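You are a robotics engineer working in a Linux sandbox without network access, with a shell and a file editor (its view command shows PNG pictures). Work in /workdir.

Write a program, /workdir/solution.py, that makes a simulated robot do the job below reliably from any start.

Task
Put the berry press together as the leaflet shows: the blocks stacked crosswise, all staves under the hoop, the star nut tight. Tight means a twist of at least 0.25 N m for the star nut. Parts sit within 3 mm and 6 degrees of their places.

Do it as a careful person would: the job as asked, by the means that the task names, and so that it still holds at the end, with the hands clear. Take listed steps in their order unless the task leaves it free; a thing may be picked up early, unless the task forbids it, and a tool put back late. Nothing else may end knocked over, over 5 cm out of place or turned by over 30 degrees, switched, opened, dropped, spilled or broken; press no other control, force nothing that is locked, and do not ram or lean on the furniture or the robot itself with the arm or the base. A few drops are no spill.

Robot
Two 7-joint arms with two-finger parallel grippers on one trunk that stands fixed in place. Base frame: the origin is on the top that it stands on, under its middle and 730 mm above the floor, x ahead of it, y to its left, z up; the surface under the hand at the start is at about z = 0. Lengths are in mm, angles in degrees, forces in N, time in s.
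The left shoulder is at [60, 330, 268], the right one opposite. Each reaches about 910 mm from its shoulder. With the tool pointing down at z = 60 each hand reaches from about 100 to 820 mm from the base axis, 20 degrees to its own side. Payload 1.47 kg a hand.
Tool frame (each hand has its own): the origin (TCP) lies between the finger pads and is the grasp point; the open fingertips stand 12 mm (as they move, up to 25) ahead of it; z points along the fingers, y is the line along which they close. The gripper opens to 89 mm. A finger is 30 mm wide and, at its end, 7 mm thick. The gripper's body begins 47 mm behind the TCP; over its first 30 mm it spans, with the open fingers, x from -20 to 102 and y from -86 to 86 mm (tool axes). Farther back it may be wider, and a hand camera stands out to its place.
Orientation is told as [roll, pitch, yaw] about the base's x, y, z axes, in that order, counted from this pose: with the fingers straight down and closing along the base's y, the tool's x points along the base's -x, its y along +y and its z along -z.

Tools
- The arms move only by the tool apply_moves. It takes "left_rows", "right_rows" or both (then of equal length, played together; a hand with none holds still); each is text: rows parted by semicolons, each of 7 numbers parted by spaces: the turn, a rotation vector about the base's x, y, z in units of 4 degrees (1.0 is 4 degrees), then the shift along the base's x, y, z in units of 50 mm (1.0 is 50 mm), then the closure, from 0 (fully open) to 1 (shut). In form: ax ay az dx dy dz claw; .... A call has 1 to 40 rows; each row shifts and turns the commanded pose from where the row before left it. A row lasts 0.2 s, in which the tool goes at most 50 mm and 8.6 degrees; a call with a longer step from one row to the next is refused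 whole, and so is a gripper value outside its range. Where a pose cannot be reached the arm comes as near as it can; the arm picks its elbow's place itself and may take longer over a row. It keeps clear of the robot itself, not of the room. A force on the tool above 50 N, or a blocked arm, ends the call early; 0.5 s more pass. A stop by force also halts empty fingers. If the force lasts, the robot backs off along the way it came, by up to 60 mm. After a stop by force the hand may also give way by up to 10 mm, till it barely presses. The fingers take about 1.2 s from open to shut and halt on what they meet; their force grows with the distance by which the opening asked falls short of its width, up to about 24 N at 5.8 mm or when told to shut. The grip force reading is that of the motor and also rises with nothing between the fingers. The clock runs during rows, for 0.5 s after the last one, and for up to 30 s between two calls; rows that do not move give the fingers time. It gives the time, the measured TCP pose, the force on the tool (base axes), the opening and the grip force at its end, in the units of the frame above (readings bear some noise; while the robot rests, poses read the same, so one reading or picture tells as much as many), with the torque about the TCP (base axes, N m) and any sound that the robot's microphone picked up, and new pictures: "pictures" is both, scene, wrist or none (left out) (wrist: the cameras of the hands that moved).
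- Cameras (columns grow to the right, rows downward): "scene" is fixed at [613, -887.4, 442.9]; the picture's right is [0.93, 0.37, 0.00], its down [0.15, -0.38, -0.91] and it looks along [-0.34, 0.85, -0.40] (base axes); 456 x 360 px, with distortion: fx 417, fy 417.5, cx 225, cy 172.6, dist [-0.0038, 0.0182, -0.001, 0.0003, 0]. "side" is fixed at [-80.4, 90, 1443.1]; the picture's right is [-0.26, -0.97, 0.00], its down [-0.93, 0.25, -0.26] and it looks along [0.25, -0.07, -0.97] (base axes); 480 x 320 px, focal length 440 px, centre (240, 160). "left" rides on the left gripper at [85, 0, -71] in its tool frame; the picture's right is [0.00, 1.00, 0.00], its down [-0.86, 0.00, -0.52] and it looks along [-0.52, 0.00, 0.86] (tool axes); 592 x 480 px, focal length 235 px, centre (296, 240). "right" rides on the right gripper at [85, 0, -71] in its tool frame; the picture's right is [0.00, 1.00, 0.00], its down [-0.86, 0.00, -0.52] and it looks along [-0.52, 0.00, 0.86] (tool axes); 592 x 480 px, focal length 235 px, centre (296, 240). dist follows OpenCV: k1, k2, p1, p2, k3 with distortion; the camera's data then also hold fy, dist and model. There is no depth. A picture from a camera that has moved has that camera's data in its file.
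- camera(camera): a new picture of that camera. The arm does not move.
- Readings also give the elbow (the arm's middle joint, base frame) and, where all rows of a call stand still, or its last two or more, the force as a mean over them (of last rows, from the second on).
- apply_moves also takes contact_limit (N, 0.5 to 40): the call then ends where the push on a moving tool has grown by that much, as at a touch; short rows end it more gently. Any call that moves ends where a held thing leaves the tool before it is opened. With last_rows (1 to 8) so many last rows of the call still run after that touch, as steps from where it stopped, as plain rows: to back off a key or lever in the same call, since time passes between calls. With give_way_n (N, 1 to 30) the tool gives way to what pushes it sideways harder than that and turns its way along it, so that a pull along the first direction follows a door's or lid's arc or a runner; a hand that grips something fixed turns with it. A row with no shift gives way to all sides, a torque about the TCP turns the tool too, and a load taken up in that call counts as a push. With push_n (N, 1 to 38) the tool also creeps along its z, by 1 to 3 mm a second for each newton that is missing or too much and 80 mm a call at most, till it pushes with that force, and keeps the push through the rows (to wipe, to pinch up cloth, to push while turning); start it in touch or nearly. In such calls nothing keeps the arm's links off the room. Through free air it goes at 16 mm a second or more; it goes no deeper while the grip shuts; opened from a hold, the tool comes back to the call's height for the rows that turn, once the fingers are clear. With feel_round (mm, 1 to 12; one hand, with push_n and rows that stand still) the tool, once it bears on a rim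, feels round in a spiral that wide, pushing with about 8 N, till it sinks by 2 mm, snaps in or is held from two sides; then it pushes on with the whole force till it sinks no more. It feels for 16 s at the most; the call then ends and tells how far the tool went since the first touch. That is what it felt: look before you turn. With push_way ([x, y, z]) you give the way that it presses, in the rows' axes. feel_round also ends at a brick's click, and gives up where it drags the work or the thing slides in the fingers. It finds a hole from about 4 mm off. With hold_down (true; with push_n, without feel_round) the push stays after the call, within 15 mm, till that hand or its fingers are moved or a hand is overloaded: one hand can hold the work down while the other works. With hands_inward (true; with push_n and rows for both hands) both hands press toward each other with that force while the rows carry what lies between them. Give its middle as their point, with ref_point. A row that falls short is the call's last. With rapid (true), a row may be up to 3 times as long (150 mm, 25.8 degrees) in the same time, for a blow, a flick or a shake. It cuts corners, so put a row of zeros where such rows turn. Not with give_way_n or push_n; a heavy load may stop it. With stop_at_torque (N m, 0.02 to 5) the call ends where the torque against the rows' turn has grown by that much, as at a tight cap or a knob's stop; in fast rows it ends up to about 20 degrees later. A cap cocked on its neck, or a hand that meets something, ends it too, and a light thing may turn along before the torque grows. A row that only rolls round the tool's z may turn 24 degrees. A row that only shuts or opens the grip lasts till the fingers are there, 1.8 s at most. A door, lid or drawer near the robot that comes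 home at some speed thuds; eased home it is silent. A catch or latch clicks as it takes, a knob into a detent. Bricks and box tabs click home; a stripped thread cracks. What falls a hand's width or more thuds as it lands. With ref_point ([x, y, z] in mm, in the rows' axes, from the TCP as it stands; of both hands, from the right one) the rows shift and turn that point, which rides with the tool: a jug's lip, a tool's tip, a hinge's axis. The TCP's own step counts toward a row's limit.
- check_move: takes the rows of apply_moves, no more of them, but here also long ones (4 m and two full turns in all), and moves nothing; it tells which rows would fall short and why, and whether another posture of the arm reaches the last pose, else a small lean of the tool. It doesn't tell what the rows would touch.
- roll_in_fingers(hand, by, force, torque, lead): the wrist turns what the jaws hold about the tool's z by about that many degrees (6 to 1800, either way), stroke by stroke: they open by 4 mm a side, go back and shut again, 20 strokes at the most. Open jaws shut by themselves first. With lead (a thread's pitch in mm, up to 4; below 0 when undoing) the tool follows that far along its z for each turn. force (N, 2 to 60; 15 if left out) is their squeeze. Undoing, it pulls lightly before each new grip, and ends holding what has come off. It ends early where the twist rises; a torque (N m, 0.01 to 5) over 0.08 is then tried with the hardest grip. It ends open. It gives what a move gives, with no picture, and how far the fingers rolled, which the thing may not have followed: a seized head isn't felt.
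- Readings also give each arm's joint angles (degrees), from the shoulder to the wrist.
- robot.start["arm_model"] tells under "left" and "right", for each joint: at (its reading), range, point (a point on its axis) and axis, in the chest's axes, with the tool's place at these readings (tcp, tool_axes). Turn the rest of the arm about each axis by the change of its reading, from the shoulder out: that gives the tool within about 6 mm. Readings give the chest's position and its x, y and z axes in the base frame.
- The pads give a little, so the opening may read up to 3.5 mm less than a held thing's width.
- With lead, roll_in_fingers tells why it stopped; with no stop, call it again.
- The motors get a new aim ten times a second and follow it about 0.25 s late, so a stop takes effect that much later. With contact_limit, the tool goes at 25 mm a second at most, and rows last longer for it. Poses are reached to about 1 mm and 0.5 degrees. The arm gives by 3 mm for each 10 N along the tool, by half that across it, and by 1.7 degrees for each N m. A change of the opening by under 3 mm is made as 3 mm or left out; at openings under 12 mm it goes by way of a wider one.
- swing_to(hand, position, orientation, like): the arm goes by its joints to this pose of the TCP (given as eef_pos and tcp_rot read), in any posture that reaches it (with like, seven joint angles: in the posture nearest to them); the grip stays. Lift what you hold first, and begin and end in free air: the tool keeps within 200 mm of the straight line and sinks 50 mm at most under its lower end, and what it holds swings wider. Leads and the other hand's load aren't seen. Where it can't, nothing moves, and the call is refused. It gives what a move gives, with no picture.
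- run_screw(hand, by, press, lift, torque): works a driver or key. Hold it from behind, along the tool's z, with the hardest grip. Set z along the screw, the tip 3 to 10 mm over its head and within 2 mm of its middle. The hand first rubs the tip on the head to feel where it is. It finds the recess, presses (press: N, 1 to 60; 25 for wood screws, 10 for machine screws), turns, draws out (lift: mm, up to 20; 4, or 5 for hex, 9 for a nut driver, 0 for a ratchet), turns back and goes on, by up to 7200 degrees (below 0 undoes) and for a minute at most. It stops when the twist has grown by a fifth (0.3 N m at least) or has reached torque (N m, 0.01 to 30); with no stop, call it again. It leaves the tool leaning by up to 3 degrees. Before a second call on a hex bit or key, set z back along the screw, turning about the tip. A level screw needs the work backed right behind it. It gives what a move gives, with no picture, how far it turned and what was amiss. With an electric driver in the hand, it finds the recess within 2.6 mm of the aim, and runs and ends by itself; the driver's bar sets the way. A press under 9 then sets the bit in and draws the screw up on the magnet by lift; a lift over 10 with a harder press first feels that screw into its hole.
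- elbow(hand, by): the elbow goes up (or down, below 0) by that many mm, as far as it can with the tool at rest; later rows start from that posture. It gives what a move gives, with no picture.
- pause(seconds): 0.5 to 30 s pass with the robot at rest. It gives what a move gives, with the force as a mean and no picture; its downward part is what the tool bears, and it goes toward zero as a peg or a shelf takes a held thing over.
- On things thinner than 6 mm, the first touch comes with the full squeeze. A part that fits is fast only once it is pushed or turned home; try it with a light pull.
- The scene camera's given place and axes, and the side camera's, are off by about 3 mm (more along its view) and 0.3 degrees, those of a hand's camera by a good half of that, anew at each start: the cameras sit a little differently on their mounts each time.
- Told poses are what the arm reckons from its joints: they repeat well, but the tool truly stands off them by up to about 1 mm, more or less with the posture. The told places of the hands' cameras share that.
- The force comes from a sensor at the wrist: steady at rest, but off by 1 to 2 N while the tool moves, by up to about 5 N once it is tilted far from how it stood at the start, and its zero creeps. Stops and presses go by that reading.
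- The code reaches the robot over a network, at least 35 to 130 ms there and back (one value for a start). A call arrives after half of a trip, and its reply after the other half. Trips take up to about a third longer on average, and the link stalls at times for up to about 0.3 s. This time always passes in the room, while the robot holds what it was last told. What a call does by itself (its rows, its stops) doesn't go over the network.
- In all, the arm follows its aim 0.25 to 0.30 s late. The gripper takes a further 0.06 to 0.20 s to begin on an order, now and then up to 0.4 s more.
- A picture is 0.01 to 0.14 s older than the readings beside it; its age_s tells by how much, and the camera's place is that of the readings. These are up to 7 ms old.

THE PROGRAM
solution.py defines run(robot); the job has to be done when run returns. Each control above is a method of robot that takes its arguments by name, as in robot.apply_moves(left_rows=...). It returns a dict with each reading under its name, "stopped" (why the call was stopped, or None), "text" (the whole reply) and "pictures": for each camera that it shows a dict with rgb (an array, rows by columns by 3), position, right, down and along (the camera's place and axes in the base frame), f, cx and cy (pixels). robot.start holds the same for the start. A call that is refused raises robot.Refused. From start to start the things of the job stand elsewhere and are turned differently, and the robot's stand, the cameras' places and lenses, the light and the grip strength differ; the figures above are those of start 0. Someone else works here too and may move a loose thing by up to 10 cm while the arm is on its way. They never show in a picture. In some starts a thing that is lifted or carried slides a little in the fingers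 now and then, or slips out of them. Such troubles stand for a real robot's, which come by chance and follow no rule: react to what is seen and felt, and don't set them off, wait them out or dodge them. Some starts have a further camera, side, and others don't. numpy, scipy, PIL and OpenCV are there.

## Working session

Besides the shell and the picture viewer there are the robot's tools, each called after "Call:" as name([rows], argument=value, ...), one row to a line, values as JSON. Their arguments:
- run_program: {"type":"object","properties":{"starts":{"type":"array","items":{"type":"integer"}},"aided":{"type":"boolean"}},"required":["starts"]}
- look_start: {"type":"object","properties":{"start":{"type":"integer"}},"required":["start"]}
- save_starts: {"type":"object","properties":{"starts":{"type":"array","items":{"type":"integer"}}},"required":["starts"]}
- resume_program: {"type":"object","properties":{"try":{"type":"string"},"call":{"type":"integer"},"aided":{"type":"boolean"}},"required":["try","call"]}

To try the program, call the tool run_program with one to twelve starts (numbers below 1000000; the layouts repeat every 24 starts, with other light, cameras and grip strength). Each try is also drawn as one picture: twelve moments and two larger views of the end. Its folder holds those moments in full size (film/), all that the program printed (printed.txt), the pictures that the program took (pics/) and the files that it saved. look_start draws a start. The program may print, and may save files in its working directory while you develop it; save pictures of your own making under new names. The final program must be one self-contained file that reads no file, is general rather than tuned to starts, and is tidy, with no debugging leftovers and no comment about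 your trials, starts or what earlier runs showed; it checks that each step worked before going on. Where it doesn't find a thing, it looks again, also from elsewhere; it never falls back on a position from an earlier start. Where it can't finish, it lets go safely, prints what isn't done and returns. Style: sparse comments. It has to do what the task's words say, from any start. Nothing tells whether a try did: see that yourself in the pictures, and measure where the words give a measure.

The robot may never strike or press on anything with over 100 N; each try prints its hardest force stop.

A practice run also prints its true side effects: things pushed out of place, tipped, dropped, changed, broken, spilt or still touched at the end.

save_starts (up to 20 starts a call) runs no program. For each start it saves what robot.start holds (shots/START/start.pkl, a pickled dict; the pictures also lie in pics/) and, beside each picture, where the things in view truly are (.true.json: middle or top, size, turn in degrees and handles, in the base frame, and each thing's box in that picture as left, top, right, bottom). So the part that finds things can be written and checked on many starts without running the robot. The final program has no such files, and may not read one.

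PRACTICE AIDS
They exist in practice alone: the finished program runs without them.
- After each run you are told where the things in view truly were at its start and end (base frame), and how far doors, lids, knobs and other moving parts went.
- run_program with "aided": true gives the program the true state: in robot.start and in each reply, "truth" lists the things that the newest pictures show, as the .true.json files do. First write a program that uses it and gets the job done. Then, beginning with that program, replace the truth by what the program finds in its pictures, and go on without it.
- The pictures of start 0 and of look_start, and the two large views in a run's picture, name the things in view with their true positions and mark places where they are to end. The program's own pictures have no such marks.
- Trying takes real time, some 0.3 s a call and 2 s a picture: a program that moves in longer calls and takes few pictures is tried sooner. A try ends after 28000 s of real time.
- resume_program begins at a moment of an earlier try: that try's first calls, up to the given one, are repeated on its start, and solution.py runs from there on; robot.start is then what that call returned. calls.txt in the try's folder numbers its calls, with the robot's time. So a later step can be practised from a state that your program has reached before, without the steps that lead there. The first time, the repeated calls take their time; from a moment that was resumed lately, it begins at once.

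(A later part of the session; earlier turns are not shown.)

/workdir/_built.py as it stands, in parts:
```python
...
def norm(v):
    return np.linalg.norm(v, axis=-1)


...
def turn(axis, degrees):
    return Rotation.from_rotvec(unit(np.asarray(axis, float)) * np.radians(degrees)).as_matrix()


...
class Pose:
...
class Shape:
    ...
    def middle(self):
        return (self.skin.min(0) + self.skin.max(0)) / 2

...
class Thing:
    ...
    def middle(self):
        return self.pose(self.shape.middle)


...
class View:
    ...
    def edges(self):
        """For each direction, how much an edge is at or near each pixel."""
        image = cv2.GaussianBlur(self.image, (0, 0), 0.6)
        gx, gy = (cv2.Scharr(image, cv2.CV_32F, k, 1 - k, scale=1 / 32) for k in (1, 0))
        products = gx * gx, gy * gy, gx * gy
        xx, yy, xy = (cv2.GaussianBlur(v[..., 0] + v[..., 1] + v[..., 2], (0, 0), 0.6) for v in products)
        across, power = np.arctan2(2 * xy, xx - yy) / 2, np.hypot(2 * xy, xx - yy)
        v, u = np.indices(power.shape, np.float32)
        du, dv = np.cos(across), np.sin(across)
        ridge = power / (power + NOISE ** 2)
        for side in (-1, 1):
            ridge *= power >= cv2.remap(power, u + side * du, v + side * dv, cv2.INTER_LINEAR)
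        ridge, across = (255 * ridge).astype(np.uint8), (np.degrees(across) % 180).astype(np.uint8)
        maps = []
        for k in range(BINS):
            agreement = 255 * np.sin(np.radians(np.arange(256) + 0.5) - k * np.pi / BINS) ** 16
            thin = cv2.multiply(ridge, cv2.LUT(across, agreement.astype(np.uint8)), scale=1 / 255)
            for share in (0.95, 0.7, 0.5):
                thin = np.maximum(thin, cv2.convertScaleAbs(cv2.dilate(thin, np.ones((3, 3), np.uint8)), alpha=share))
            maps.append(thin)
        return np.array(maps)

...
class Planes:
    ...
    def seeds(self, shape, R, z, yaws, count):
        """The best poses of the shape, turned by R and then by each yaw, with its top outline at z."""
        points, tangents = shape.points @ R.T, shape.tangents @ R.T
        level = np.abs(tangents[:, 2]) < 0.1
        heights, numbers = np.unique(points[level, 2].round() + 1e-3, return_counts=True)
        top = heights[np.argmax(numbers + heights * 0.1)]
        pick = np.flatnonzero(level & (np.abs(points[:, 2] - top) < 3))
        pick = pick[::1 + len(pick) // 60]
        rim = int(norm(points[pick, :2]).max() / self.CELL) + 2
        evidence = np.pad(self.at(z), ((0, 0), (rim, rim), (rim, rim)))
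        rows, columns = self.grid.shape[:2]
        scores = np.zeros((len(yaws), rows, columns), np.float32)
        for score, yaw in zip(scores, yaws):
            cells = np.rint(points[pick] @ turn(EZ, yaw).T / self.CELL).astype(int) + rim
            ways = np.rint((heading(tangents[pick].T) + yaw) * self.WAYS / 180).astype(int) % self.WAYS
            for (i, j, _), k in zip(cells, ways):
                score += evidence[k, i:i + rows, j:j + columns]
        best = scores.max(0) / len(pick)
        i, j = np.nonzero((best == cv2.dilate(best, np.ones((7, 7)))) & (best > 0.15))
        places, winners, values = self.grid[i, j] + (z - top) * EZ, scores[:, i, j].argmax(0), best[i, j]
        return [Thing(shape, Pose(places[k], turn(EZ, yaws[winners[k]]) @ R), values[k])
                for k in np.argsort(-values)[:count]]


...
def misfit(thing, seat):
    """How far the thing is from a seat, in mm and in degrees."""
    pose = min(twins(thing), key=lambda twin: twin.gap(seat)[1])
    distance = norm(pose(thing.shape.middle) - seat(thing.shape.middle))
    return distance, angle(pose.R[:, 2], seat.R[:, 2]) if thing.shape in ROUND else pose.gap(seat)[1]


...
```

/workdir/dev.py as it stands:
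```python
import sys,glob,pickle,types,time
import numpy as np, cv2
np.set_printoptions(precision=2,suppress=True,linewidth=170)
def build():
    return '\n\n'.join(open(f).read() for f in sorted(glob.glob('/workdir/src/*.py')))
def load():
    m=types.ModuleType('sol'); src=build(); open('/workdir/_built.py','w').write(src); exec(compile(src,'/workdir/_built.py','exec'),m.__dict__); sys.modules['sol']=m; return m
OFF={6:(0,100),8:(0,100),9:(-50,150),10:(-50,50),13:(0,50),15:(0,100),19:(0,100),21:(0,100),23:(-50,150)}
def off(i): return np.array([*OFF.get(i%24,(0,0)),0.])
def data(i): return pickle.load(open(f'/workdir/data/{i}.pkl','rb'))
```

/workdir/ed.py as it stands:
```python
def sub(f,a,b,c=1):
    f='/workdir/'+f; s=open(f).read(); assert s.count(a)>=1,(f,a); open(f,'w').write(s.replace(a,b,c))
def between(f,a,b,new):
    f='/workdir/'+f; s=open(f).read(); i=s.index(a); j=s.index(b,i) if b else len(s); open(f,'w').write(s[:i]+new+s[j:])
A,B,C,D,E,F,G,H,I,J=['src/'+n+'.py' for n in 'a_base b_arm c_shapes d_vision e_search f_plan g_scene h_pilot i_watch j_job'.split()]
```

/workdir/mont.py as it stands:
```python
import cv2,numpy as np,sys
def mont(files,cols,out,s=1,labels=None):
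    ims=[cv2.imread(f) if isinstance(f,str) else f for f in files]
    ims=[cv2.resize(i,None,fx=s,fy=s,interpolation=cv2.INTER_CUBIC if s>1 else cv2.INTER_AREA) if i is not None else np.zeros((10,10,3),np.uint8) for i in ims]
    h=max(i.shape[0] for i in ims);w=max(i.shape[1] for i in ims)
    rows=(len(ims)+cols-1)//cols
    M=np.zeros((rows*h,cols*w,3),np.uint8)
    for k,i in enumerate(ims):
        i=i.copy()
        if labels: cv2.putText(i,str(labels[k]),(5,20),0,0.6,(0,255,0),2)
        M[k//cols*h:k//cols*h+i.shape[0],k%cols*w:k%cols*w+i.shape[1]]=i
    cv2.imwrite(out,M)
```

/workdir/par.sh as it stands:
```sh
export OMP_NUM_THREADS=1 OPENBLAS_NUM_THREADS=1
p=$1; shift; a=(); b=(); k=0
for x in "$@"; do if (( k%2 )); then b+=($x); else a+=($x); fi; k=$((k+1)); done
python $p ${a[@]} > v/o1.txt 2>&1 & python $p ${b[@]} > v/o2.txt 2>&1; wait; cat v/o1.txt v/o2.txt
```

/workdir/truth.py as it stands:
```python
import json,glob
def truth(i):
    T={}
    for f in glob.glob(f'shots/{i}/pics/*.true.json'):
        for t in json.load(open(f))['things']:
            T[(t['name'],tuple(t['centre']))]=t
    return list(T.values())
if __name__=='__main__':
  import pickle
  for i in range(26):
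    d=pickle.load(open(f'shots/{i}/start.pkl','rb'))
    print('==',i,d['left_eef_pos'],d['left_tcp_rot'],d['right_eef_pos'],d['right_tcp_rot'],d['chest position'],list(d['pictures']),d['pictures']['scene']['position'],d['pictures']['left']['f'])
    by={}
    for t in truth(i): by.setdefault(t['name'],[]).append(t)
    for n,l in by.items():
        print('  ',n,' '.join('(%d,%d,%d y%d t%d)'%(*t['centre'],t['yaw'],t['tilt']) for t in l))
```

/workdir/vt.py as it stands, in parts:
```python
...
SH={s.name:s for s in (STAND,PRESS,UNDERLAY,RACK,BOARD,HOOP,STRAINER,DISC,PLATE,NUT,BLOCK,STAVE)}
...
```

```bash
cd /workdir && export OMP_NUM_THREADS=1 && cp -r src /tmp/src_premem && time ./par.sh t_survey.py $(seq 0 23) > /tmp/sv_before.txt; mkdir -p /tmp/scenes_before && cp data/scene*.pkl /tmp/scenes_before/; cut -c1-60 /tmp/sv_before.txt | head -30; grep -n "\.rgb\|\.image\|\.edges" src/*.py harness.py rl.py vt.py | cut -c1-170
```

```text
0 36s ['board before outer: 1'] mat [ 5.5  1.  -8. ] 0.73 bo
2 40s ['board before outer: 1'] mat [ 5.2  0.5 -8.1] 0.67 bo
4 44s ['board before outer: 1'] mat [ 5.1  0.3 -8. ] 0.66 bo
6 35s ['board before outer: 1'] mat [ 5.3 -0.5 -8. ] 0.68 bo
8 38s ['board before outer: 1'] mat [ 5.3 -0.1 -8. ] 0.74 bo
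10 45s ['board before outer: 1'] mat [ 5.2 -0.3 -8.1] 0.82 b
12 40s ['board before outer: 1'] mat [ 5.2  0.3 -8. ] 0.69 b
14 33s ['board before outer: 1'] mat [ 5.   0.  -8.1] 0.71 b
16 38s ['board before outer: 1'] mat [ 5.1  0.1 -8.1] 0.79 b
18 38s ['board before outer: 1'] mat [ 5.2 -0.6 -8.1] 0.83 b
20 41s ['board before outer: 1'] mat [ 5.5 -0.  -8. ] 0.72 b
22 35s ['board before outer: 1'] mat [ 5.4 -0.1 -8. ] 0.80 b
1 37s ['board before outer: 1'] mat [ 5.1 -0.4 -8.1] 0.78 bo
3 43s ['board before outer: 1'] mat [ 5.2  0.1 -8. ] 0.82 bo
5 42s ['board before outer: 1'] mat [ 5.3  0.4 -8. ] 0.78 bo
7 35s ['board before outer: 1'] mat [ 5.1  0.3 -8.1] 0.71 bo
9 37s ['board before outer: 1'] mat [ 5.2 -0.1 -8. ] 0.72 bo
11 46s ['board before outer: 1'] mat [ 5.2  0.2 -8.1] 0.74 b
13 40s ['board before outer: 1'] mat [ 5.2 -0.4 -8.1] 0.78 b
15 33s ['board before outer: 1'] mat [ 5.2 -0.2 -8.1] 0.74 b
17 35s ['board before outer: 1'] mat [ 5.4  0.8 -8. ] 0.63 b
19 37s ['board before outer: 1'] mat [ 5.1 -0.1 -8.2] 0.73 b
21 41s ['board before outer: 1'] mat [ 5.1  0.2 -8. ] 0.72 b
23 34s ['board before outer: 1'] mat [ 5.1 -0.5 -8.1] 0.78 b
src/d_vision.py:25:        self.rgb = np.ascontiguousarray(picture['rgb'])
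src/d_vision.py:26:        self.free = np.pad(np.ones(np.subtract(self.rgb.shape[:2], 10), bool), 5)
src/d_vision.py:43:        return self.image[v, u]
src/d_vision.py:57:        return cv2.GaussianBlur(self.rgb.astype(np.float32), (0, 0), 0.6)
src/d_vision.py:62:        image = cv2.GaussianBlur(self.image, (0, 0), 0.6)
src/d_vision.py:85:        found = [cv2.createLineSegmentDetector(quant=1.2).detect(self.rgb[..., k].copy())[0] for k in (0, 1)]
src/d_vision.py:112:        total[i] += view.edges[bins, v[i].astype(int), u[i].astype(int)]
src/d_vision.py:187:            strip = cv2.remap(self.views[k].image, grid[mine].reshape(mine.sum(), -1, 2), None, cv2.INTER_LINEAR)
harness.py:44:    im=cv2.resize(view.rgb[...,::-1],None,fx=s,fy=s,interpolation=cv2.INTER_CUBIC)
harness.py:69:    pickle.dump(dict(jpg=cv2.imencode('.png',v.rgb)[1],told=(v.told.t,v.told.R),f=v.f,centre=v.centre,tool=(v.tool.t,v.tool.R),opening=arm.opening,hand=arm.
vt.py:13:    im=view.rgb[...,::-1].copy()
real	7m43.269s
user	14m4.111s
sys	0m2.279s
```

```bash
cd /workdir && python - <<'EOF'
from ed import *
sub(D,"        return self.image[v, u]\n","        return self.image[v, u].astype(float)\n")
sub(D,"return cv2.GaussianBlur(self.rgb.astype(np.float32), (0, 0), 0.6)","return cv2.GaussianBlur(self.rgb, (7, 7), 0.6)")
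sub(D,'''"""For each direction, how much an edge is at or near each pixel."""
        image = cv2.GaussianBlur(self.image, (0, 0), 0.6)''','''"""For each direction, how much an edge is at or near each pixel, at half the picture's size."""
        image = cv2.GaussianBlur(self.rgb.astype(np.float32), (0, 0), 0.82)''')
sub(D,"            maps.append(thin)\n","            maps.append(cv2.resize(thin, None, fx=0.5, fy=0.5, interpolation=cv2.INTER_AREA))\n")
sub(D,"view.edges[bins, v[i].astype(int), u[i].astype(int)]","view.edges[bins, v[i].astype(int) // 2, u[i].astype(int) // 2]")
sub(E,"""        scores = np.zeros((len(yaws), rows, columns), np.float32)
        for score, yaw in zip(scores, yaws):
""","""        best, best_yaw = np.zeros((2, rows, columns), np.float32)
        for yaw in yaws:
""")
sub(E,"""            for (i, j, _), k in zip(cells, ways):
                score += evidence[k, i:i + rows, j:j + columns]
        best = scores.max(0) / len(pick)
""","""            score = sum(evidence[k, i:i + rows, j:j + columns] for (i, j, _), k in zip(cells, ways)) / len(pick)
            best_yaw[score > best] = yaw
            best = np.maximum(best, score)
""")
sub(E,"""        places, winners, values = self.grid[i, j] + (z - top) * EZ, scores[:, i, j].argmax(0), best[i, j]
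        return [Thing(shape, Pose(places[k], turn(EZ, yaws[winners[k]]) @ R), values[k])
                for k in np.argsort(-values)[:count]]
""","""        peaks = [(i[k], j[k]) for k in np.argsort(-best[i, j])[:count]]
        return [Thing(shape, Pose(self.grid[peak] + (z - top) * EZ, turn(EZ, best_yaw[peak]) @ R), best[peak])
                for peak in peaks]
""")
EOF
OMP_NUM_THREADS=1 python t_mem.py; cat > t_cmp.py <<'EOF'
from vt import *
for i in range(24):
    A,B=[[Thing(SH[n],Pose(t,R),s) for n,t,R,s,lv in pickle.load(open(f'{d}/scene{i}.pkl','rb'))[0]] for d in ('/tmp/scenes_before','data')]
    out=[]; D=[]
    for a in A[1:]:
        b=min([b for b in B if b.shape is a.shape],key=lambda b:norm(a.middle-b.middle),default=None)
        if b is None: out.append('MISSING '+a.shape.name); continue
        d=misfit(b,a.pose) if a.shape in PARTS else (norm(a.middle-b.middle),0)
        D.append((d[0],b.score-a.score))
        if d[0]>1.2 or d[1]>4: out.append('%s %s d %.1f %.1f sc %.2f>%.2f'%(a.shape.name,a.middle.round(),*d,a.score,b.score))
    print(i,len(A),len(B),np.median(D,0).round(3),out)
EOF
```

```text
loaded 82004 kB / peak 82004 kB anon 38960 kB
find base 0.8s 179436 kB / peak 193000 kB anon 129940 kB
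find_press  1.2s 179440 kB / peak 193000 kB anon 129944 kB
find leaflet 2.3s 189916 kB / peak 203756 kB anon 139204 kB
search  2.3s 189916 kB / peak 203756 kB anon 139204 kB
find mat 1.6s 222196 kB / peak 240820 kB anon 171484 kB
search  1.6s 222200 kB / peak 240820 kB anon 171488 kB
find rack 2.4s 222420 kB / peak 240820 kB anon 171580 kB
find hoop 1.3s 222452 kB / peak 240820 kB anon 171612 kB
find strainer 0.7s 222468 kB / peak 240820 kB anon 171628 kB
find thrust disc 0.8s 222508 kB / peak 240820 kB anon 171668 kB
find half plate 0.8s 222556 kB / peak 240820 kB anon 171716 kB
find block 7.5s 237724 kB / peak 240820 kB anon 186884 kB
find stave 8.8s 237724 kB / peak 240820 kB anon 186884 kB
find star nut 0.6s 237724 kB / peak 240820 kB anon 186884 kB
search  22.8s 237724 kB / peak 240820 kB anon 186884 kB
0 33s ['board before outer: 1'] mat [ 5.5  1.  -8. ] 0.73 board [(array([ 672., -105.,  136.]), np.float64(0.75))] min score 0.42
239424 kB / peak 240820 kB anon 188584 kB
```

```bash
cd /workdir && export OMP_NUM_THREADS=1 && time ./par.sh t_survey.py $(seq 0 23) > /tmp/sv_after.txt; grep -c MISSING /tmp/sv_before.txt /tmp/sv_after.txt; python t_cmp.py
```

```text
/tmp/sv_before.txt:0
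/tmp/sv_after.txt:0
0 26 26 [0.01 0.  ] []
1 26 26 [ 0. -0.] []
2 26 26 [ 0.01 -0.  ] []
3 26 26 [ 0.01 -0.  ] []
4 26 26 [ 0.01 -0.  ] []
5 26 26 [0. 0.] []
6 26 26 [0.01 0.  ] []
7 26 26 [ 0. -0.] []
8 26 26 [ 0.01 -0.  ] []
9 26 26 [ 0.01 -0.  ] []
10 26 26 [ 0. -0.] []
11 26 26 [ 0.01 -0.  ] []
12 26 26 [ 0.01 -0.  ] []
13 26 26 [ 0. -0.] []
14 26 26 [0.01 0.  ] ['leaflet [675. -84. 132.] d 1.3 0.0 sc 0.60>0.63']
15 26 26 [ 0.01 -0.  ] []
16 26 26 [ 0.01 -0.  ] []
17 26 26 [0.01 0.  ] []
18 26 26 [ 0.01 -0.  ] []
19 26 26 [0.01 0.  ] []
20 26 26 [ 0.01 -0.  ] []
21 26 26 [ 0. -0.] []
22 26 26 [0. 0.] []
23 26 26 [ 0. -0.] []
real	7m3.464s
user	13m31.688s
sys	0m0.906s
```

```bash
cd /workdir; cat > memlog.sh <<'EOF'
#!/bin/bash
for i in $(seq 1 ${1:-200}); do echo $(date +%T) $(free -m | awk 'NR==2{print $3,$7}') $(ps -u agent -o rss= --sort=-rss | head -12 | awk '{printf "%d ",$1/1024}'); sleep 20; done > /tmp/mem.log
EOF
chmod +x memlog.sh; (setsid nohup ./memlog.sh 200 >/dev/null 2>&1 &)
```

```text
(no output)
```

Call:
run_program(starts=[66,67,68,69,70,71,72,73,74,75,76,77])

```text
start 66: the program ran to its end; ended at 1432 s after 756 calls; force stops 0; side effects: none; picture: runs/047_start66/film.png
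truly, at the start (base frame, mm): round strainer middle [379.0, 136.0, 18.0], turned 92.0 degrees; half pressing plate middle [391.0, 260.0, 16.0], turned -90.0 degrees; half pressing plate middle [244.0, 151.0, 16.0], turned -73.0 degrees; press block middle [89.0, 172.0, 13.0], turned -81.0 degrees; press block middle [155.0, -172.0, 11.0], turned -82.0 degrees; press block middle [153.0, -279.0, 18.0], turned -170.0 degrees; press block middle [194.0, -409.0, 21.0], turned 45.0 degrees; red thrust disc middle [390.0, -245.0, 13.0], turned -90.0 degrees; basket stave middle [538.0, -59.0, 50.0], turned 92.0 degrees; basket stave middle [528.0, 41.0, 50.0], turned 75.0 degrees; basket stave middle [540.0, 338.0, 50.0], turned -41.0 degrees; basket stave middle [544.0, 225.0, 50.0], turned 19.0 degrees; basket stave middle [570.0, 188.0, 6.0], turned -86.0 degrees; basket stave middle [460.0, -192.0, 58.0], turned -5.0 degrees; basket stave middle [553.0, -130.0, 32.0], turned 89.0 degrees; basket stave middle [507.0, -473.0, 58.0], turned -63.0 degrees
truly, at the end (base frame, mm): round strainer middle [340.0, -75.0, 45.0], turned 83.0 degrees; half pressing plate middle [315.0, -75.0, 48.0], turned 91.0 degrees; half pressing plate middle [367.0, -75.0, 48.0], turned -90.0 degrees; press block middle [340.0, -95.0, 69.0], turned 0.0 degrees; press block middle [361.0, -75.0, 95.0], turned -89.0 degrees; press block middle [319.0, -74.0, 95.0], turned -90.0 degrees; press block middle [340.0, -53.0, 69.0], turned 180.0 degrees; red thrust disc middle [341.0, -75.0, 113.0], turned -46.0 degrees; basket stave middle [360.0, -135.0, 86.0], turned 18.0 degrees; basket stave middle [392.0, -38.0, 86.0], turned 126.0 degrees; basket stave middle [288.0, -113.0, 86.0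], turned -55.0 degrees; basket stave middle [360.0, -14.0, 86.0], turned -18.0 degrees; basket stave middle [321.0, -14.0, 86.0], turned -162.0 degrees; basket stave middle [288.0, -37.0, 86.0], turned 54.0 degrees; basket stave middle [276.0, -76.0, 86.0], turned 90.0 degrees; basket stave middle [404.0, -75.0, 86.0], turned 90.0 degrees
The press is put together and the star nut is tight.

start 67: the program ran to its end; ended at 1699 s after 1014 calls; force stops 0; side effects: none; picture: runs/047_start67/film.png
truly, at the start (base frame, mm): round strainer middle [338.0, 213.0, 18.0], turned 111.0 degrees; half pressing plate middle [377.0, 461.0, 13.0], turned -179.0 degrees; half pressing plate middle [264.0, 377.0, 16.0], turned 81.0 degrees; press block middle [149.0, 410.0, 17.0], turned 159.0 degrees; press block middle [154.0, 13.0, 17.0], turned 54.0 degrees; press block middle [153.0, 123.0, 18.0], turned 22.0 degrees; press block middle [209.0, -280.0, 21.0], turned 155.0 degrees; red thrust disc middle [404.0, -159.0, 13.0], turned -172.0 degrees; basket stave middle [486.0, -8.0, 58.0], turned -108.0 degrees; basket stave middle [494.0, 196.0, 58.0], turned -86.0 degrees; basket stave middle [536.0, 298.0, 50.0], turned 81.0 degrees; basket stave middle [498.0, 405.0, 58.0], turned -109.0 degrees; basket stave middle [385.0, 410.0, 58.0], turned 11.0 degrees; basket stave middle [554.0, 131.0, 30.0], turned 92.0 degrees; basket stave middle [497.0, -56.0, 58.0], turned 41.0 degrees; basket stave middle [580.0, -299.0, 6.0], turned -81.0 degrees
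truly, at the end (base frame, mm): round strainer middle [340.0, 25.0, 45.0], turned 103.0 degrees; half pressing plate middle [365.0, 24.0, 48.0], turned -90.0 degrees; half pressing plate middle [313.0, 27.0, 48.0], turned 89.0 degrees; press block middle [359.0, 26.0, 95.0], turned 90.0 degrees; press block middle [340.0, 5.0, 69.0], turned 0.0 degrees; press block middle [340.0, 47.0, 69.0], turned 180.0 degrees; press block middle [319.0, 27.0, 95.0], turned -90.0 degrees; red thrust disc middle [339.0, 26.0, 113.0], turned -157.0 degrees; basket stave middle [391.0, -13.0, 86.0], turned -126.0 degrees; basket stave middle [404.0, 25.0, 86.0], turned -90.0 degrees; basket stave middle [391.0, 63.0, 86.0], turned -55.0 degrees; basket stave middle [288.0, -12.0, 86.0], turned 126.0 degrees; basket stave middle [359.0, 86.0, 86.0], turned -18.0 degrees; basket stave middle [275.0, 26.0, 86.0], turned -90.0 degrees; basket stave middle [359.0, -36.0, 86.0], turned 18.0 degrees; basket stave middle [320.0, 86.0, 86.0], turned 18.0 degrees
The press is put together and the star nut is tight.

start 68: the program ran to its end; ended at 1570 s after 1011 calls; force stops 0; side effects: none; picture: runs/047_start68/film.png
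truly, at the start (base frame, mm): round strainer middle [360.0, 110.0, 18.0], turned -90.0 degrees; half pressing plate middle [391.0, 260.0, 16.0], turned -90.0 degrees; half pressing plate middle [306.0, 260.0, 16.0], turned -90.0 degrees; press block middle [194.0, 316.0, 21.0], turned -71.0 degrees; press block middle [166.0, 108.0, 19.0], turned -129.0 degrees; press block middle [73.0, -161.0, 13.0], turned 116.0 degrees; press block middle [177.0, -376.0, 21.0], turned -48.0 degrees; red thrust disc middle [395.0, -221.0, 13.0], turned 100.0 degrees; basket stave middle [477.0, -29.0, 58.0], turned -72.0 degrees; basket stave middle [508.0, 18.0, 58.0], turned 46.0 degrees; basket stave middle [494.0, 184.0, 58.0], turned 86.0 degrees; basket stave middle [544.0, 158.0, 50.0], turned -16.0 degrees; basket stave middle [542.0, 218.0, 50.0], turned -19.0 degrees; basket stave middle [496.0, -164.0, 58.0], turned 59.0 degrees; basket stave middle [499.0, -110.0, 58.0], turned 158.0 degrees; basket stave middle [502.0, -446.0, 58.0], turned -77.0 degrees
truly, at the end (base frame, mm): round strainer middle [341.0, -75.0, 45.0], turned 128.0 degrees; half pressing plate middle [367.0, -74.0, 48.0], turned -90.0 degrees; half pressing plate middle [315.0, -75.0, 48.0], turned 89.0 degrees; press block middle [358.0, -74.0, 95.0], turned -89.0 degrees; press block middle [339.0, -96.0, 69.0], turned -180.0 degrees; press block middle [340.0, -53.0, 69.0], turned -180.0 degrees; press block middle [319.0, -75.0, 95.0], turned -90.0 degrees; red thrust disc middle [340.0, -74.0, 113.0], turned 177.0 degrees; basket stave middle [360.0, -136.0, 86.0], turned -163.0 degrees; basket stave middle [392.0, -37.0, 86.0], turned -54.0 degrees; basket stave middle [360.0,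 -14.0, 86.0], turned 162.0 degrees; basket stave middle [404.0, -75.0, 86.0], turned -90.0 degrees; basket stave middle [289.0, -113.0, 86.0], turned -54.0 degrees; basket stave middle [391.0, -113.0, 86.0], turned 54.0 degrees; basket stave middle [288.0, -37.0, 86.0], turned -126.0 degrees; basket stave middle [277.0, -75.0, 86.0], turned -90.0 degrees
The press is put together and the star nut is tight.

start 69: the program ran to its end; ended at 372 s after 230 calls; force stops 0; side effects: press block is still touched; picture: runs/047_start69/film.png
truly, at the start (base frame, mm): round strainer middle [362.0, 223.0, 18.0], turned 104.0 degrees; half pressing plate middle [391.0, 360.0, 16.0], turned -90.0 degrees; half pressing plate middle [295.0, 415.0, 16.0], turned -121.0 degrees; press block middle [154.0, 288.0, 11.0], turned 95.0 degrees; press block middle [169.0, 158.0, 19.0], turned 113.0 degrees; press block middle [171.0, -207.0, 20.0], turned 155.0 degrees; press block middle [161.0, -292.0, 18.0], turned 141.0 degrees; red thrust disc middle [390.0, -145.0, 13.0], turned -90.0 degrees; basket stave middle [465.0, 95.0, 58.0], turned -116.0 degrees; basket stave middle [556.0, 72.0, 6.0], turned -20.0 degrees; basket stave middle [484.0, 442.0, 58.0], turned -166.0 degrees; basket stave middle [384.0, 441.0, 58.0], turned -36.0 degrees; basket stave middle [496.0, 266.0, 58.0], turned -78.0 degrees; basket stave middle [474.0, 10.0, 58.0], turned 21.0 degrees; basket stave middle [485.0, -34.0, 58.0], turned 128.0 degrees; basket stave middle [506.0, -207.0, 58.0], turned 33.0 degrees
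truly, at the end (base frame, mm): round strainer middle [340.0, 24.0, 46.0], turned 90.0 degrees; half pressing plate middle [365.0, 27.0, 48.0], turned -88.0 degrees; half pressing plate middle [312.0, 26.0, 48.0], turned 90.0 degrees; press block middle [154.0, 288.0, 19.0], turned 94.0 degrees; press block middle [169.0, 158.0, 19.0], turned 113.0 degrees; press block middle [340.0, 46.0, 69.0], turned -180.0 degrees; press block middle [161.0, -292.0, 18.0], turned 141.0 degrees; red thrust disc middle [390.0, -145.0, 13.0], turned -90.0 degrees; basket stave middle [465.0, 95.0, 58.0], turned -116.0 degrees; basket stave middle [556.0, 72.0, 6.0], turned -20.0 degrees; basket stave middle [484.0, 442.0, 58.0], turned -166.0 degrees; basket stave middle [384.0, 441.0, 58.0], turned -36.0 degrees; basket stave middle [496.0, 266.0, 58.0], turned -78.0 degrees; basket stave middle [474.0, 10.0, 58.0], turned 21.0 degrees; basket stave middle [485.0, -34.0, 58.0], turned 128.0 degrees; basket stave middle [506.0, -207.0, 58.0], turned 33.0 degrees
ABORT 4 seated, best 4

start 70: the program ran to its end; ended at 1622 s after 930 calls; force stops 0; side effects: none; picture: runs/047_start70/film.png
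truly, at the start (base frame, mm): round strainer middle [392.0, 100.0, 18.0], turned -87.0 degrees; half pressing plate middle [391.0, 260.0, 16.0], turned -90.0 degrees; half pressing plate middle [267.0, 127.0, 16.0], turned -160.0 degrees; press block middle [90.0, 225.0, 13.0], turned -102.0 degrees; press block middle [183.0, -76.0, 21.0], turned 105.0 degrees; press block middle [77.0, -154.0, 13.0], turned 105.0 degrees; press block middle [153.0, -371.0, 11.0], turned -85.0 degrees; red thrust disc middle [390.0, -245.0, 13.0], turned -90.0 degrees; basket stave middle [498.0, -75.0, 58.0], turned -123.0 degrees; basket stave middle [559.0, 52.0, 45.0], turned -174.0 degrees; basket stave middle [576.0, 274.0, 6.0], turned 58.0 degrees; basket stave middle [527.0, 183.0, 50.0], turned 15.0 degrees; basket stave middle [439.0, 228.0, 58.0], turned -105.0 degrees; basket stave middle [488.0, -151.0, 58.0], turned 58.0 degrees; basket stave middle [558.0, -208.0, 23.0], turned -88.0 degrees; basket stave middle [211.0, -473.0, 58.0], turned -171.0 degrees
truly, at the end (base frame, mm): round strainer middle [340.0, -75.0, 45.0], turned -117.0 degrees; half pressing plate middle [315.0, -76.0, 48.0], turned 90.0 degrees; half pressing plate middle [366.0, -75.0, 48.0], turned -92.0 degrees; press block middle [361.0, -76.0, 95.0], turned 90.0 degrees; press block middle [340.0, -54.0, 69.0], turned 0.0 degrees; press block middle [339.0, -96.0, 69.0], turned 0.0 degrees; press block middle [319.0, -75.0, 95.0], turned 90.0 degrees; red thrust disc middle [340.0, -75.0, 113.0], turned -60.0 degrees; basket stave middle [289.0, -37.0, 86.0], turned -126.0 degrees; basket stave middle [404.0, -75.0, 86.0], turned -90.0 degrees; basket stave middle [276.0, -75.0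, 86.0], turned -90.0 degrees; basket stave middle [391.0, -37.0, 86.0], turned -54.0 degrees; basket stave middle [359.0, -14.0, 86.0], turned -18.0 degrees; basket stave middle [392.0, -113.0, 86.0], turned 54.0 degrees; basket stave middle [320.0, -136.0, 86.0], turned -17.0 degrees; basket stave middle [288.0, -112.0, 86.0], turned -54.0 degrees
The press is put together and the star nut is tight.

start 71: the program ran to its end; ended at 1316 s after 711 calls; force stops 0; side effects: none; picture: runs/047_start71/film.png
truly, at the start (base frame, mm): round strainer middle [310.0, 260.0, 18.0], turned -90.0 degrees; half pressing plate middle [341.0, 410.0, 16.0], turned -90.0 degrees; half pressing plate middle [207.0, 462.0, 16.0], turned 60.0 degrees; press block middle [172.0, 351.0, 21.0], turned -80.0 degrees; press block middle [100.0, 127.0, 17.0], turned -57.0 degrees; press block middle [143.0, -210.0, 21.0], turned 173.0 degrees; press block middle [19.0, -244.0, 13.0], turned 158.0 degrees; red thrust disc middle [340.0, -95.0, 13.0], turned -90.0 degrees; basket stave middle [475.0, 177.0, 50.0], turned 81.0 degrees; basket stave middle [435.0, 120.0, 58.0], turned -168.0 degrees; basket stave middle [286.0, 514.0, 50.0], turned 57.0 degrees; basket stave middle [429.0, 513.0, 50.0], turned 63.0 degrees; basket stave middle [492.0, 434.0, 50.0], turned -160.0 degrees; basket stave middle [508.0, -70.0, 23.0], turned 4.0 degrees; basket stave middle [426.0, 69.0, 58.0], turned 21.0 degrees; basket stave middle [420.0, -193.0, 58.0], turned -90.0 degrees
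truly, at the end (base frame, mm): round strainer middle [290.0, 75.0, 45.0], turned -74.0 degrees; half pressing plate middle [265.0, 75.0, 48.0], turned 90.0 degrees; half pressing plate middle [316.0, 75.0, 48.0], turned -90.0 degrees; press block middle [268.0, 75.0, 95.0], turned -90.0 degrees; press block middle [290.0, 96.0, 69.0], turned 0.0 degrees; press block middle [290.0, 56.0, 69.0], turned 0.0 degrees; press block middle [311.0, 76.0, 95.0], turned -90.0 degrees; red thrust disc middle [290.0, 76.0, 113.0], turned -75.0 degrees; basket stave middle [342.0, 113.0, 86.0], turned 126.0 degrees; basket stave middle [270.0, 136.0, 86.0], turned -162.0 degrees; basket stave middle [239.0, 37.0, 86.0], turned -54.0 degrees; basket stave middle [226.0, 75.0, 86.0], turned -90.0 degrees; basket stave middle [310.0, 135.0, 86.0], turned 162.0 degrees; basket stave middle [310.0, 15.0, 86.0], turned -162.0 degrees; basket stave middle [271.0, 14.0, 86.0], turned -18.0 degrees; basket stave middle [354.0, 75.0, 86.0], turned -90.0 degrees
The press is put together and the star nut is tight.

start 72: the program ran to its end; ended at 1472 s after 832 calls; force stops 0; side effects: none; picture: runs/047_start72/film.png
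truly, at the start (base frame, mm): round strainer middle [360.0, 110.0, 18.0], turned -90.0 degrees; half pressing plate middle [391.0, 260.0, 16.0], turned -90.0 degrees; half pressing plate middle [287.0, 314.0, 16.0], turned -15.0 degrees; press block middle [190.0, 344.0, 21.0], turned 106.0 degrees; press block middle [154.0, 72.0, 18.0], turned -163.0 degrees; press block middle [152.0, -274.0, 18.0], turned -5.0 degrees; press block middle [158.0, -414.0, 18.0], turned 37.0 degrees; red thrust disc middle [377.0, -260.0, 13.0], turned 7.0 degrees; basket stave middle [553.0, 81.0, 10.0], turned -94.0 degrees; basket stave middle [466.0, 19.0, 58.0], turned -119.0 degrees; basket stave middle [537.0, 248.0, 50.0], turned 159.0 degrees; basket stave middle [542.0, 160.0, 50.0], turned 17.0 degrees; basket stave middle [434.0, 364.0, 50.0], turned 122.0 degrees; basket stave middle [504.0, -102.0, 58.0], turned 34.0 degrees; basket stave middle [482.0, -152.0, 58.0], turned -26.0 degrees; basket stave middle [548.0, -265.0, 6.0], turned -26.0 degrees
truly, at the end (base frame, mm): round strainer middle [341.0, -75.0, 45.0], turned -98.0 degrees; half pressing plate middle [366.0, -75.0, 48.0], turned -88.0 degrees; half pressing plate middle [315.0, -74.0, 48.0], turned 91.0 degrees; press block middle [341.0, -95.0, 69.0], turned 0.0 degrees; press block middle [341.0, -54.0, 69.0], turned 180.0 degrees; press block middle [361.0, -74.0, 95.0], turned 90.0 degrees; press block middle [319.0, -75.0, 95.0], turned -90.0 degrees; red thrust disc middle [340.0, -74.0, 113.0], turned 6.0 degrees; basket stave middle [276.0, -75.0, 86.0], turned 89.0 degrees; basket stave middle [393.0, -37.0, 86.0], turned -54.0 degrees; basket stave middle [288.0, -113.0, 86.0],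 turned 126.0 degrees; basket stave middle [359.0, -14.0, 86.0], turned -18.0 degrees; basket stave middle [404.0, -75.0, 86.0], turned 90.0 degrees; basket stave middle [391.0, -113.0, 86.0], turned 54.0 degrees; basket stave middle [360.0, -136.0, 86.0], turned 18.0 degrees; basket stave middle [321.0, -14.0, 86.0], turned 18.0 degrees
The press is put together and the star nut is tight.

start 73: the program ran to its end; ended at 1383 s after 739 calls; force stops 0; side effects: none; picture: runs/047_start73/film.png
truly, at the start (base frame, mm): round strainer middle [337.0, 94.0, 18.0], turned -85.0 degrees; half pressing plate middle [391.0, 260.0, 16.0], turned -90.0 degrees; half pressing plate middle [302.0, 281.0, 16.0], turned 80.0 degrees; press block middle [215.0, 315.0, 21.0], turned -61.0 degrees; press block middle [194.0, 94.0, 21.0], turned 124.0 degrees; press block middle [94.0, -155.0, 13.0], turned -152.0 degrees; press block middle [220.0, -395.0, 21.0], turned -90.0 degrees; red thrust disc middle [390.0, -245.0, 13.0], turned -90.0 degrees; basket stave middle [494.0, -51.0, 58.0], turned 4.0 degrees; basket stave middle [557.0, 112.0, 10.0], turned 114.0 degrees; basket stave middle [569.0, 165.0, 16.0], turned -179.0 degrees; basket stave middle [542.0, 208.0, 50.0], turned 178.0 degrees; basket stave middle [540.0, 348.0, 50.0], turned 7.0 degrees; basket stave middle [470.0, -235.0, 58.0], turned -90.0 degrees; basket stave middle [464.0, -182.0, 58.0], turned 119.0 degrees; basket stave middle [508.0, -369.0, 58.0], turned 46.0 degrees
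truly, at the end (base frame, mm): round strainer middle [340.0, -75.0, 45.0], turned -98.0 degrees; half pressing plate middle [367.0, -74.0, 48.0], turned -88.0 degrees; half pressing plate middle [315.0, -75.0, 48.0], turned 91.0 degrees; press block middle [319.0, -74.0, 95.0], turned -90.0 degrees; press block middle [341.0, -53.0, 69.0], turned 0.0 degrees; press block middle [362.0, -75.0, 95.0], turned -90.0 degrees; press block middle [339.0, -95.0, 69.0], turned -179.0 degrees; red thrust disc middle [340.0, -75.0, 113.0], turned 4.0 degrees; basket stave middle [360.0, -135.0, 86.0], turned 18.0 degrees; basket stave middle [276.0, -74.0, 86.0], turned 90.0 degrees; basket stave middle [289.0, -113.0, 86.0], turned 126.0 degrees; basket stave middle [391.0, -37.0, 86.0], turned 126.0 degrees; basket stave middle [359.0, -14.0, 86.0], turned -18.0 degrees; basket stave middle [320.0, -135.0, 86.0], turned 162.0 degrees; basket stave middle [320.0, -14.0, 86.0], turned -163.0 degrees; basket stave middle [288.0, -37.0, 86.0], turned 54.0 degrees
The press is put together and the star nut is tight.

start 74: the program ran to its end; ended at 1365 s after 753 calls; force stops 0; side effects: none; picture: runs/047_start74/film.png
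truly, at the start (base frame, mm): round strainer middle [348.0, 111.0, 18.0], turned 129.0 degrees; half pressing plate middle [375.0, 271.0, 16.0], turned 90.0 degrees; half pressing plate middle [246.0, 297.0, 16.0], turned -95.0 degrees; press block middle [32.0, 205.0, 13.0], turned -101.0 degrees; press block middle [183.0, 102.0, 21.0], turned 51.0 degrees; press block middle [170.0, -236.0, 19.0], turned 64.0 degrees; press block middle [146.0, -416.0, 17.0], turned 153.0 degrees; red thrust disc middle [501.0, -58.0, 13.0], turned -97.0 degrees; basket stave middle [470.0, 85.0, 58.0], turned -90.0 degrees; basket stave middle [573.0, 93.0, 8.0], turned 93.0 degrees; basket stave middle [500.0, 176.0, 58.0], turned 69.0 degrees; basket stave middle [501.0, 283.0, 58.0], turned 134.0 degrees; basket stave middle [417.0, 356.0, 50.0], turned -16.0 degrees; basket stave middle [560.0, -202.0, 13.0], turned -86.0 degrees; basket stave middle [486.0, 2.0, 58.0], turned 158.0 degrees; basket stave middle [569.0, -342.0, 6.0], turned 96.0 degrees
truly, at the end (base frame, mm): round strainer middle [341.0, -75.0, 45.0], turned -7.0 degrees; half pressing plate middle [366.0, -75.0, 48.0], turned -90.0 degrees; half pressing plate middle [316.0, -75.0, 48.0], turned 90.0 degrees; press block middle [319.0, -74.0, 95.0], turned -90.0 degrees; press block middle [340.0, -96.0, 69.0], turned 1.0 degrees; press block middle [362.0, -74.0, 95.0], turned -89.0 degrees; press block middle [340.0, -54.0, 69.0], turned 0.0 degrees; red thrust disc middle [340.0, -75.0, 113.0], turned -37.0 degrees; basket stave middle [288.0, -112.0, 86.0], turned -54.0 degrees; basket stave middle [289.0, -37.0, 86.0], turned 54.0 degrees; basket stave middle [404.0, -75.0, 86.0], turned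 -90.0 degrees; basket stave middle [320.0, -136.0, 86.0], turned 162.0 degrees; basket stave middle [276.0, -75.0, 86.0], turned -90.0 degrees; basket stave middle [392.0, -112.0, 86.0], turned 55.0 degrees; basket stave middle [359.0, -14.0, 86.0], turned 162.0 degrees; basket stave middle [321.0, -14.0, 86.0], turned 18.0 degrees
The press is put together and the star nut is tight.

start 75: the program ran to its end; ended at 3459 s after 3171 calls; force stops 0; side effects: none; picture: runs/047_start75/film.png
truly, at the start (base frame, mm): round strainer middle [360.0, 110.0, 18.0], turned -90.0 degrees; half pressing plate middle [391.0, 260.0, 16.0], turned -90.0 degrees; half pressing plate middle [291.0, 264.0, 16.0], turned 80.0 degrees; press block middle [48.0, 242.0, 13.0], turned -34.0 degrees; press block middle [154.0, -33.0, 11.0], turned 84.0 degrees; press block middle [150.0, -187.0, 17.0], turned 136.0 degrees; press block middle [159.0, -406.0, 18.0], turned -175.0 degrees; red thrust disc middle [390.0, -245.0, 13.0], turned -90.0 degrees; basket stave middle [506.0, -66.0, 58.0], turned 36.0 degrees; basket stave middle [552.0, 118.0, 6.0], turned -142.0 degrees; basket stave middle [541.0, 239.0, 50.0], turned 11.0 degrees; basket stave middle [538.0, 353.0, 50.0], turned 125.0 degrees; basket stave middle [542.0, 289.0, 50.0], turned 45.0 degrees; basket stave middle [532.0, -130.0, 50.0], turned -88.0 degrees; basket stave middle [519.0, -206.0, 50.0], turned 88.0 degrees; basket stave middle [433.0, -296.0, 58.0], turned -174.0 degrees
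truly, at the end (base frame, mm): round strainer middle [340.0, -75.0, 46.0], turned 127.0 degrees; half pressing plate middle [366.0, -75.0, 48.0], turned -89.0 degrees; half pressing plate middle [314.0, -75.0, 48.0], turned 90.0 degrees; press block middle [361.0, -75.0, 95.0], turned 90.0 degrees; press block middle [340.0, -54.0, 69.0], turned 0.0 degrees; press block middle [340.0, -96.0, 69.0], turned 0.0 degrees; press block middle [318.0, -75.0, 95.0], turned -90.0 degrees; red thrust disc middle [341.0, -75.0, 113.0], turned -136.0 degrees; basket stave middle [360.0, -136.0, 86.0], turned 18.0 degrees; basket stave middle [320.0, -14.0, 86.0], turned -162.0 degrees; basket stave middle [360.0, -14.0, 86.0], turned -17.0 degrees; basket stave middle [392.0, -37.0, 86.0], turned 126.0 degrees; basket stave middle [288.0, -112.0, 86.0], turned -54.0 degrees; basket stave middle [392.0, -113.0, 86.0], turned -126.0 degrees; basket stave middle [320.0, -135.0, 86.0], turned -17.0 degrees; basket stave middle [288.0, -38.0, 86.0], turned -126.0 degrees
ABORT 19 seated, best 19

start 76: the program ran to its end; ended at 1620 s after 908 calls; force stops 0; side effects: none; picture: runs/047_start76/film.png
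truly, at the start (base frame, mm): round strainer middle [360.0, 110.0, 18.0], turned -90.0 degrees; half pressing plate middle [359.0, 350.0, 15.0], turned -9.0 degrees; half pressing plate middle [239.0, 213.0, 16.0], turned -167.0 degrees; press block middle [223.0, 310.0, 21.0], turned -153.0 degrees; press block middle [153.0, 29.0, 11.0], turned 99.0 degrees; press block middle [156.0, -55.0, 18.0], turned 25.0 degrees; press block middle [137.0, -415.0, 13.0], turned -88.0 degrees; red thrust disc middle [392.0, -262.0, 13.0], turned 156.0 degrees; basket stave middle [509.0, -31.0, 58.0], turned -120.0 degrees; basket stave middle [527.0, 50.0, 50.0], turned 53.0 degrees; basket stave middle [578.0, 292.0, 6.0], turned 81.0 degrees; basket stave middle [576.0, 263.0, 16.0], turned 128.0 degrees; basket stave middle [441.0, 287.0, 58.0], turned 73.0 degrees; basket stave middle [507.0, -233.0, 58.0], turned -32.0 degrees; basket stave middle [499.0, -141.0, 58.0], turned 138.0 degrees; basket stave middle [492.0, -504.0, 50.0], turned 179.0 degrees
truly, at the end (base frame, mm): round strainer middle [340.0, -75.0, 45.0], turned 128.0 degrees; half pressing plate middle [314.0, -74.0, 48.0], turned 91.0 degrees; half pressing plate middle [366.0, -76.0, 48.0], turned -91.0 degrees; press block middle [341.0, -54.0, 69.0], turned 0.0 degrees; press block middle [361.0, -74.0, 95.0], turned -90.0 degrees; press block middle [339.0, -97.0, 69.0], turned 0.0 degrees; press block middle [317.0, -74.0, 95.0], turned 90.0 degrees; red thrust disc middle [340.0, -74.0, 113.0], turned 158.0 degrees; basket stave middle [359.0, -136.0, 86.0], turned -162.0 degrees; basket stave middle [392.0, -38.0, 86.0], turned -54.0 degrees; basket stave middle [276.0, -75.0, 86.0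], turned 90.0 degrees; basket stave middle [288.0, -113.0, 86.0], turned -54.0 degrees; basket stave middle [360.0, -15.0, 86.0], turned -17.0 degrees; basket stave middle [404.0, -76.0, 86.0], turned 90.0 degrees; basket stave middle [392.0, -112.0, 86.0], turned -125.0 degrees; basket stave middle [289.0, -38.0, 86.0], turned -126.0 degrees
The press is put together and the star nut is tight.

start 77: the program ran to its end; ended at 3252 s after 2969 calls; force stops 0; side effects: none; picture: runs/047_start77/film.png
truly, at the start (base frame, mm): round strainer middle [338.0, 114.0, 18.0], turned -61.0 degrees; half pressing plate middle [400.0, 353.0, 15.0], turned -41.0 degrees; half pressing plate middle [306.0, 260.0, 16.0], turned -90.0 degrees; press block middle [207.0, 294.0, 21.0], turned -64.0 degrees; press block middle [100.0, 91.0, 13.0], turned 12.0 degrees; press block middle [166.0, -235.0, 19.0], turned -167.0 degrees; press block middle [220.0, -395.0, 21.0], turned -90.0 degrees; red thrust disc middle [390.0, -245.0, 13.0], turned -90.0 degrees; basket stave middle [536.0, -134.0, 50.0], turned -74.0 degrees; basket stave middle [479.0, -64.0, 58.0], turned -157.0 degrees; basket stave middle [533.0, 149.0, 50.0], turned 82.0 degrees; basket stave middle [430.0, 243.0, 58.0], turned 46.0 degrees; basket stave middle [574.0, 228.0, 16.0], turned -2.0 degrees; basket stave middle [529.0, -195.0, 50.0], turned -135.0 degrees; basket stave middle [470.0, -289.0, 58.0], turned -90.0 degrees; basket stave middle [470.0, -343.0, 58.0], turned -90.0 degrees
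truly, at the end (base frame, mm): round strainer middle [340.0, -75.0, 46.0], turned 165.0 degrees; half pressing plate middle [316.0, -73.0, 48.0], turned 89.0 degrees; half pressing plate middle [366.0, -75.0, 48.0], turned -91.0 degrees; press block middle [361.0, -75.0, 95.0], turned -89.0 degrees; press block middle [340.0, -96.0, 69.0], turned 180.0 degrees; press block middle [319.0, -75.0, 95.0], turned 90.0 degrees; press block middle [340.0, -54.0, 69.0], turned -1.0 degrees; red thrust disc middle [340.0, -74.0, 113.0], turned -60.0 degrees; basket stave middle [404.0, -75.0, 86.0], turned -90.0 degrees; basket stave middle [360.0, -135.0, 86.0], turned -162.0 degrees; basket stave middle [392.0, -38.0, 86.0], turned 126.0 degrees; basket stave middle [288.0, -113.0, 86.0], turned -54.0 degrees; basket stave middle [360.0, -14.0, 86.0], turned -19.0 degrees; basket stave middle [321.0, -136.0, 86.0], turned 162.0 degrees; basket stave middle [288.0, -37.0, 86.0], turned -126.0 degrees; basket stave middle [392.0, -112.0, 86.0], turned 54.0 degrees
ABORT 19 seated, best 19
```

```bash
cd /workdir; sort -k2 -n /tmp/mem.log | tail -2; ./lg 047_start69 150 240 | tail -50
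```

```text
 155   254  401    load half plate (313.1 24.1 175.0) y90.3 t0.1 sc0.57L in hand (0.4 1.0 0.1) (0.0 -0.1 -0.2) 
 157   259  407    load half plate (312.9 24.3 70.4) y89.7 t0.1 sc0.51L in hand (-0.0 0.0 0.1) (-0.0 0.0 0.2) 
 160   265  420   LOWER  calls 2 height 8.0 side (0.0 0.0)
 163   268  424    refine half plate (311.4 24.7 47.7) y91.7 t0.1 sc0.51L moved (-2.3 2.5 0.0) 1.6  True
 163   268  424   CHECK half plate (311.4 24.7 47.7) y91.7 t0.1 sc0.51L seated (1.9 1.7)  
 163   268  428 PLAN lower blocks 3.5s block (170.6 -207.8 18.5) y-24.9 t9.2 sc0.71 left final to (339.2 3.8 71.1) gap 9.0 8.2 cost 9.4 0.0 2.6 w 74 op 89.0 86 tilt 14 15
 166   274  431    REFUSED swing_to it found no way there; nothing moved
 168   277  433    REFUSED swing_to it found no way there; nothing moved
 170   280  435    REFUSED swing_to it found no way there; nothing moved
 172   282  436    REFUSED swing_to it found no way there; nothing moved
 174   284  437    REFUSED swing_to it found no way there; nothing moved
 174   284  438 TROUBLE no clear way for the left arm
 174   284  441 PLAN lower blocks 3.5s block (170.6 -207.8 18.5) y-24.9 t9.2 sc0.71 right final to (339.1 45.8 71.1) gap 25.4 4.8 cost 8.3 0.0 6.2 w 74 op 89.0 86 tilt 28 30
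 181   300  451    refine block (171.7 -206.4 18.9) y-24.9 t9.6 sc0.64 moved (1.1 1.4 0.4) 0.5  
 187   310  466    load block (339.0 44.9 184.8) y0.1 t0.3 sc0.50 in hand (-0.3 -0.0 -0.4) (-0.0 -0.0 0.1) 
 189   316  472    load block (340.5 46.0 78.9) y-0.7 t0.2 sc0.48 in hand (0.1 0.0 -0.0) (-0.0 0.0 0.4) 
 191   319  477   LOWER  calls 1 height 0.3 side (0.0 0.0)
 193   322  482   TRIM 2 (-0.5 -0.7 0.3) (-0.1 0.4 0.4)
 196   325  486    refine block (341.3 47.7 68.9) y0.0 t0.2 sc0.41L moved (0.6 0.7 0.0) 0.3  True
 196   325  486   CHECK block (341.3 47.7 68.9) y0.0 t0.2 sc0.41L seated (0.9 0.3)  
 196   325  489 PLAN lower blocks 2.9s block (154.4 288.1 11.0) y94.5 t90.0 sc0.71L left ASIDE to (235.0 384.5 21.3) gap 3.3 18.6 cost 34.1 1.5 6.3 w 74 op 89.0 86 tilt 45 45
 204   344  501    refine block (154.2 288.1 11.0) y93.6 t90.0 sc0.68L moved (-0.1 -0.0 -0.0) 0.9  
 207   352  506 TROUBLE the left hand did not get through
 208   353  507   REPLAN put 2
 209   354  508 TROUBLE the left hand did not get through
 210   354  509   REPLAN put 2
 211   355  510 TROUBLE the left hand did not get through
 212   356  511   REPLAN put 2
 213   357  512 TROUBLE the left hand did not get through
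 214   358  512   REPLAN put 0
 215   359  513 TROUBLE the left hand did not get through
 216   360  514   REPLAN put 0
 217   361  515 TROUBLE the left hand did not get through
 218   362  516   REPLAN put 0
 219   362  517 TROUBLE the left hand did not get through
 220   363  518   REPLAN put 0
 221   364  519 TROUBLE the left hand did not get through
 222   365  520   REPLAN put 0
 223   366  521 TROUBLE the left hand did not get through
 224   367  521   REPLAN put 0
 225   368  522 TROUBLE the left hand did not get through
 226   369  523   REPLAN put 0
 227   370  524 TROUBLE the left hand did not get through
 228   371  525   REPLAN put 0
 229   372  526 TROUBLE the left hand did not get through
 230   372  527 ABORT 4 seated, best 4
 230   372  527 END undone ['lower blocks', 'upper blocks', 'thrust disc', 'staves', 'hoop', 'star nut'] robot time 306sort: cannot read: /tmp/mem.log: No such file or directory
```

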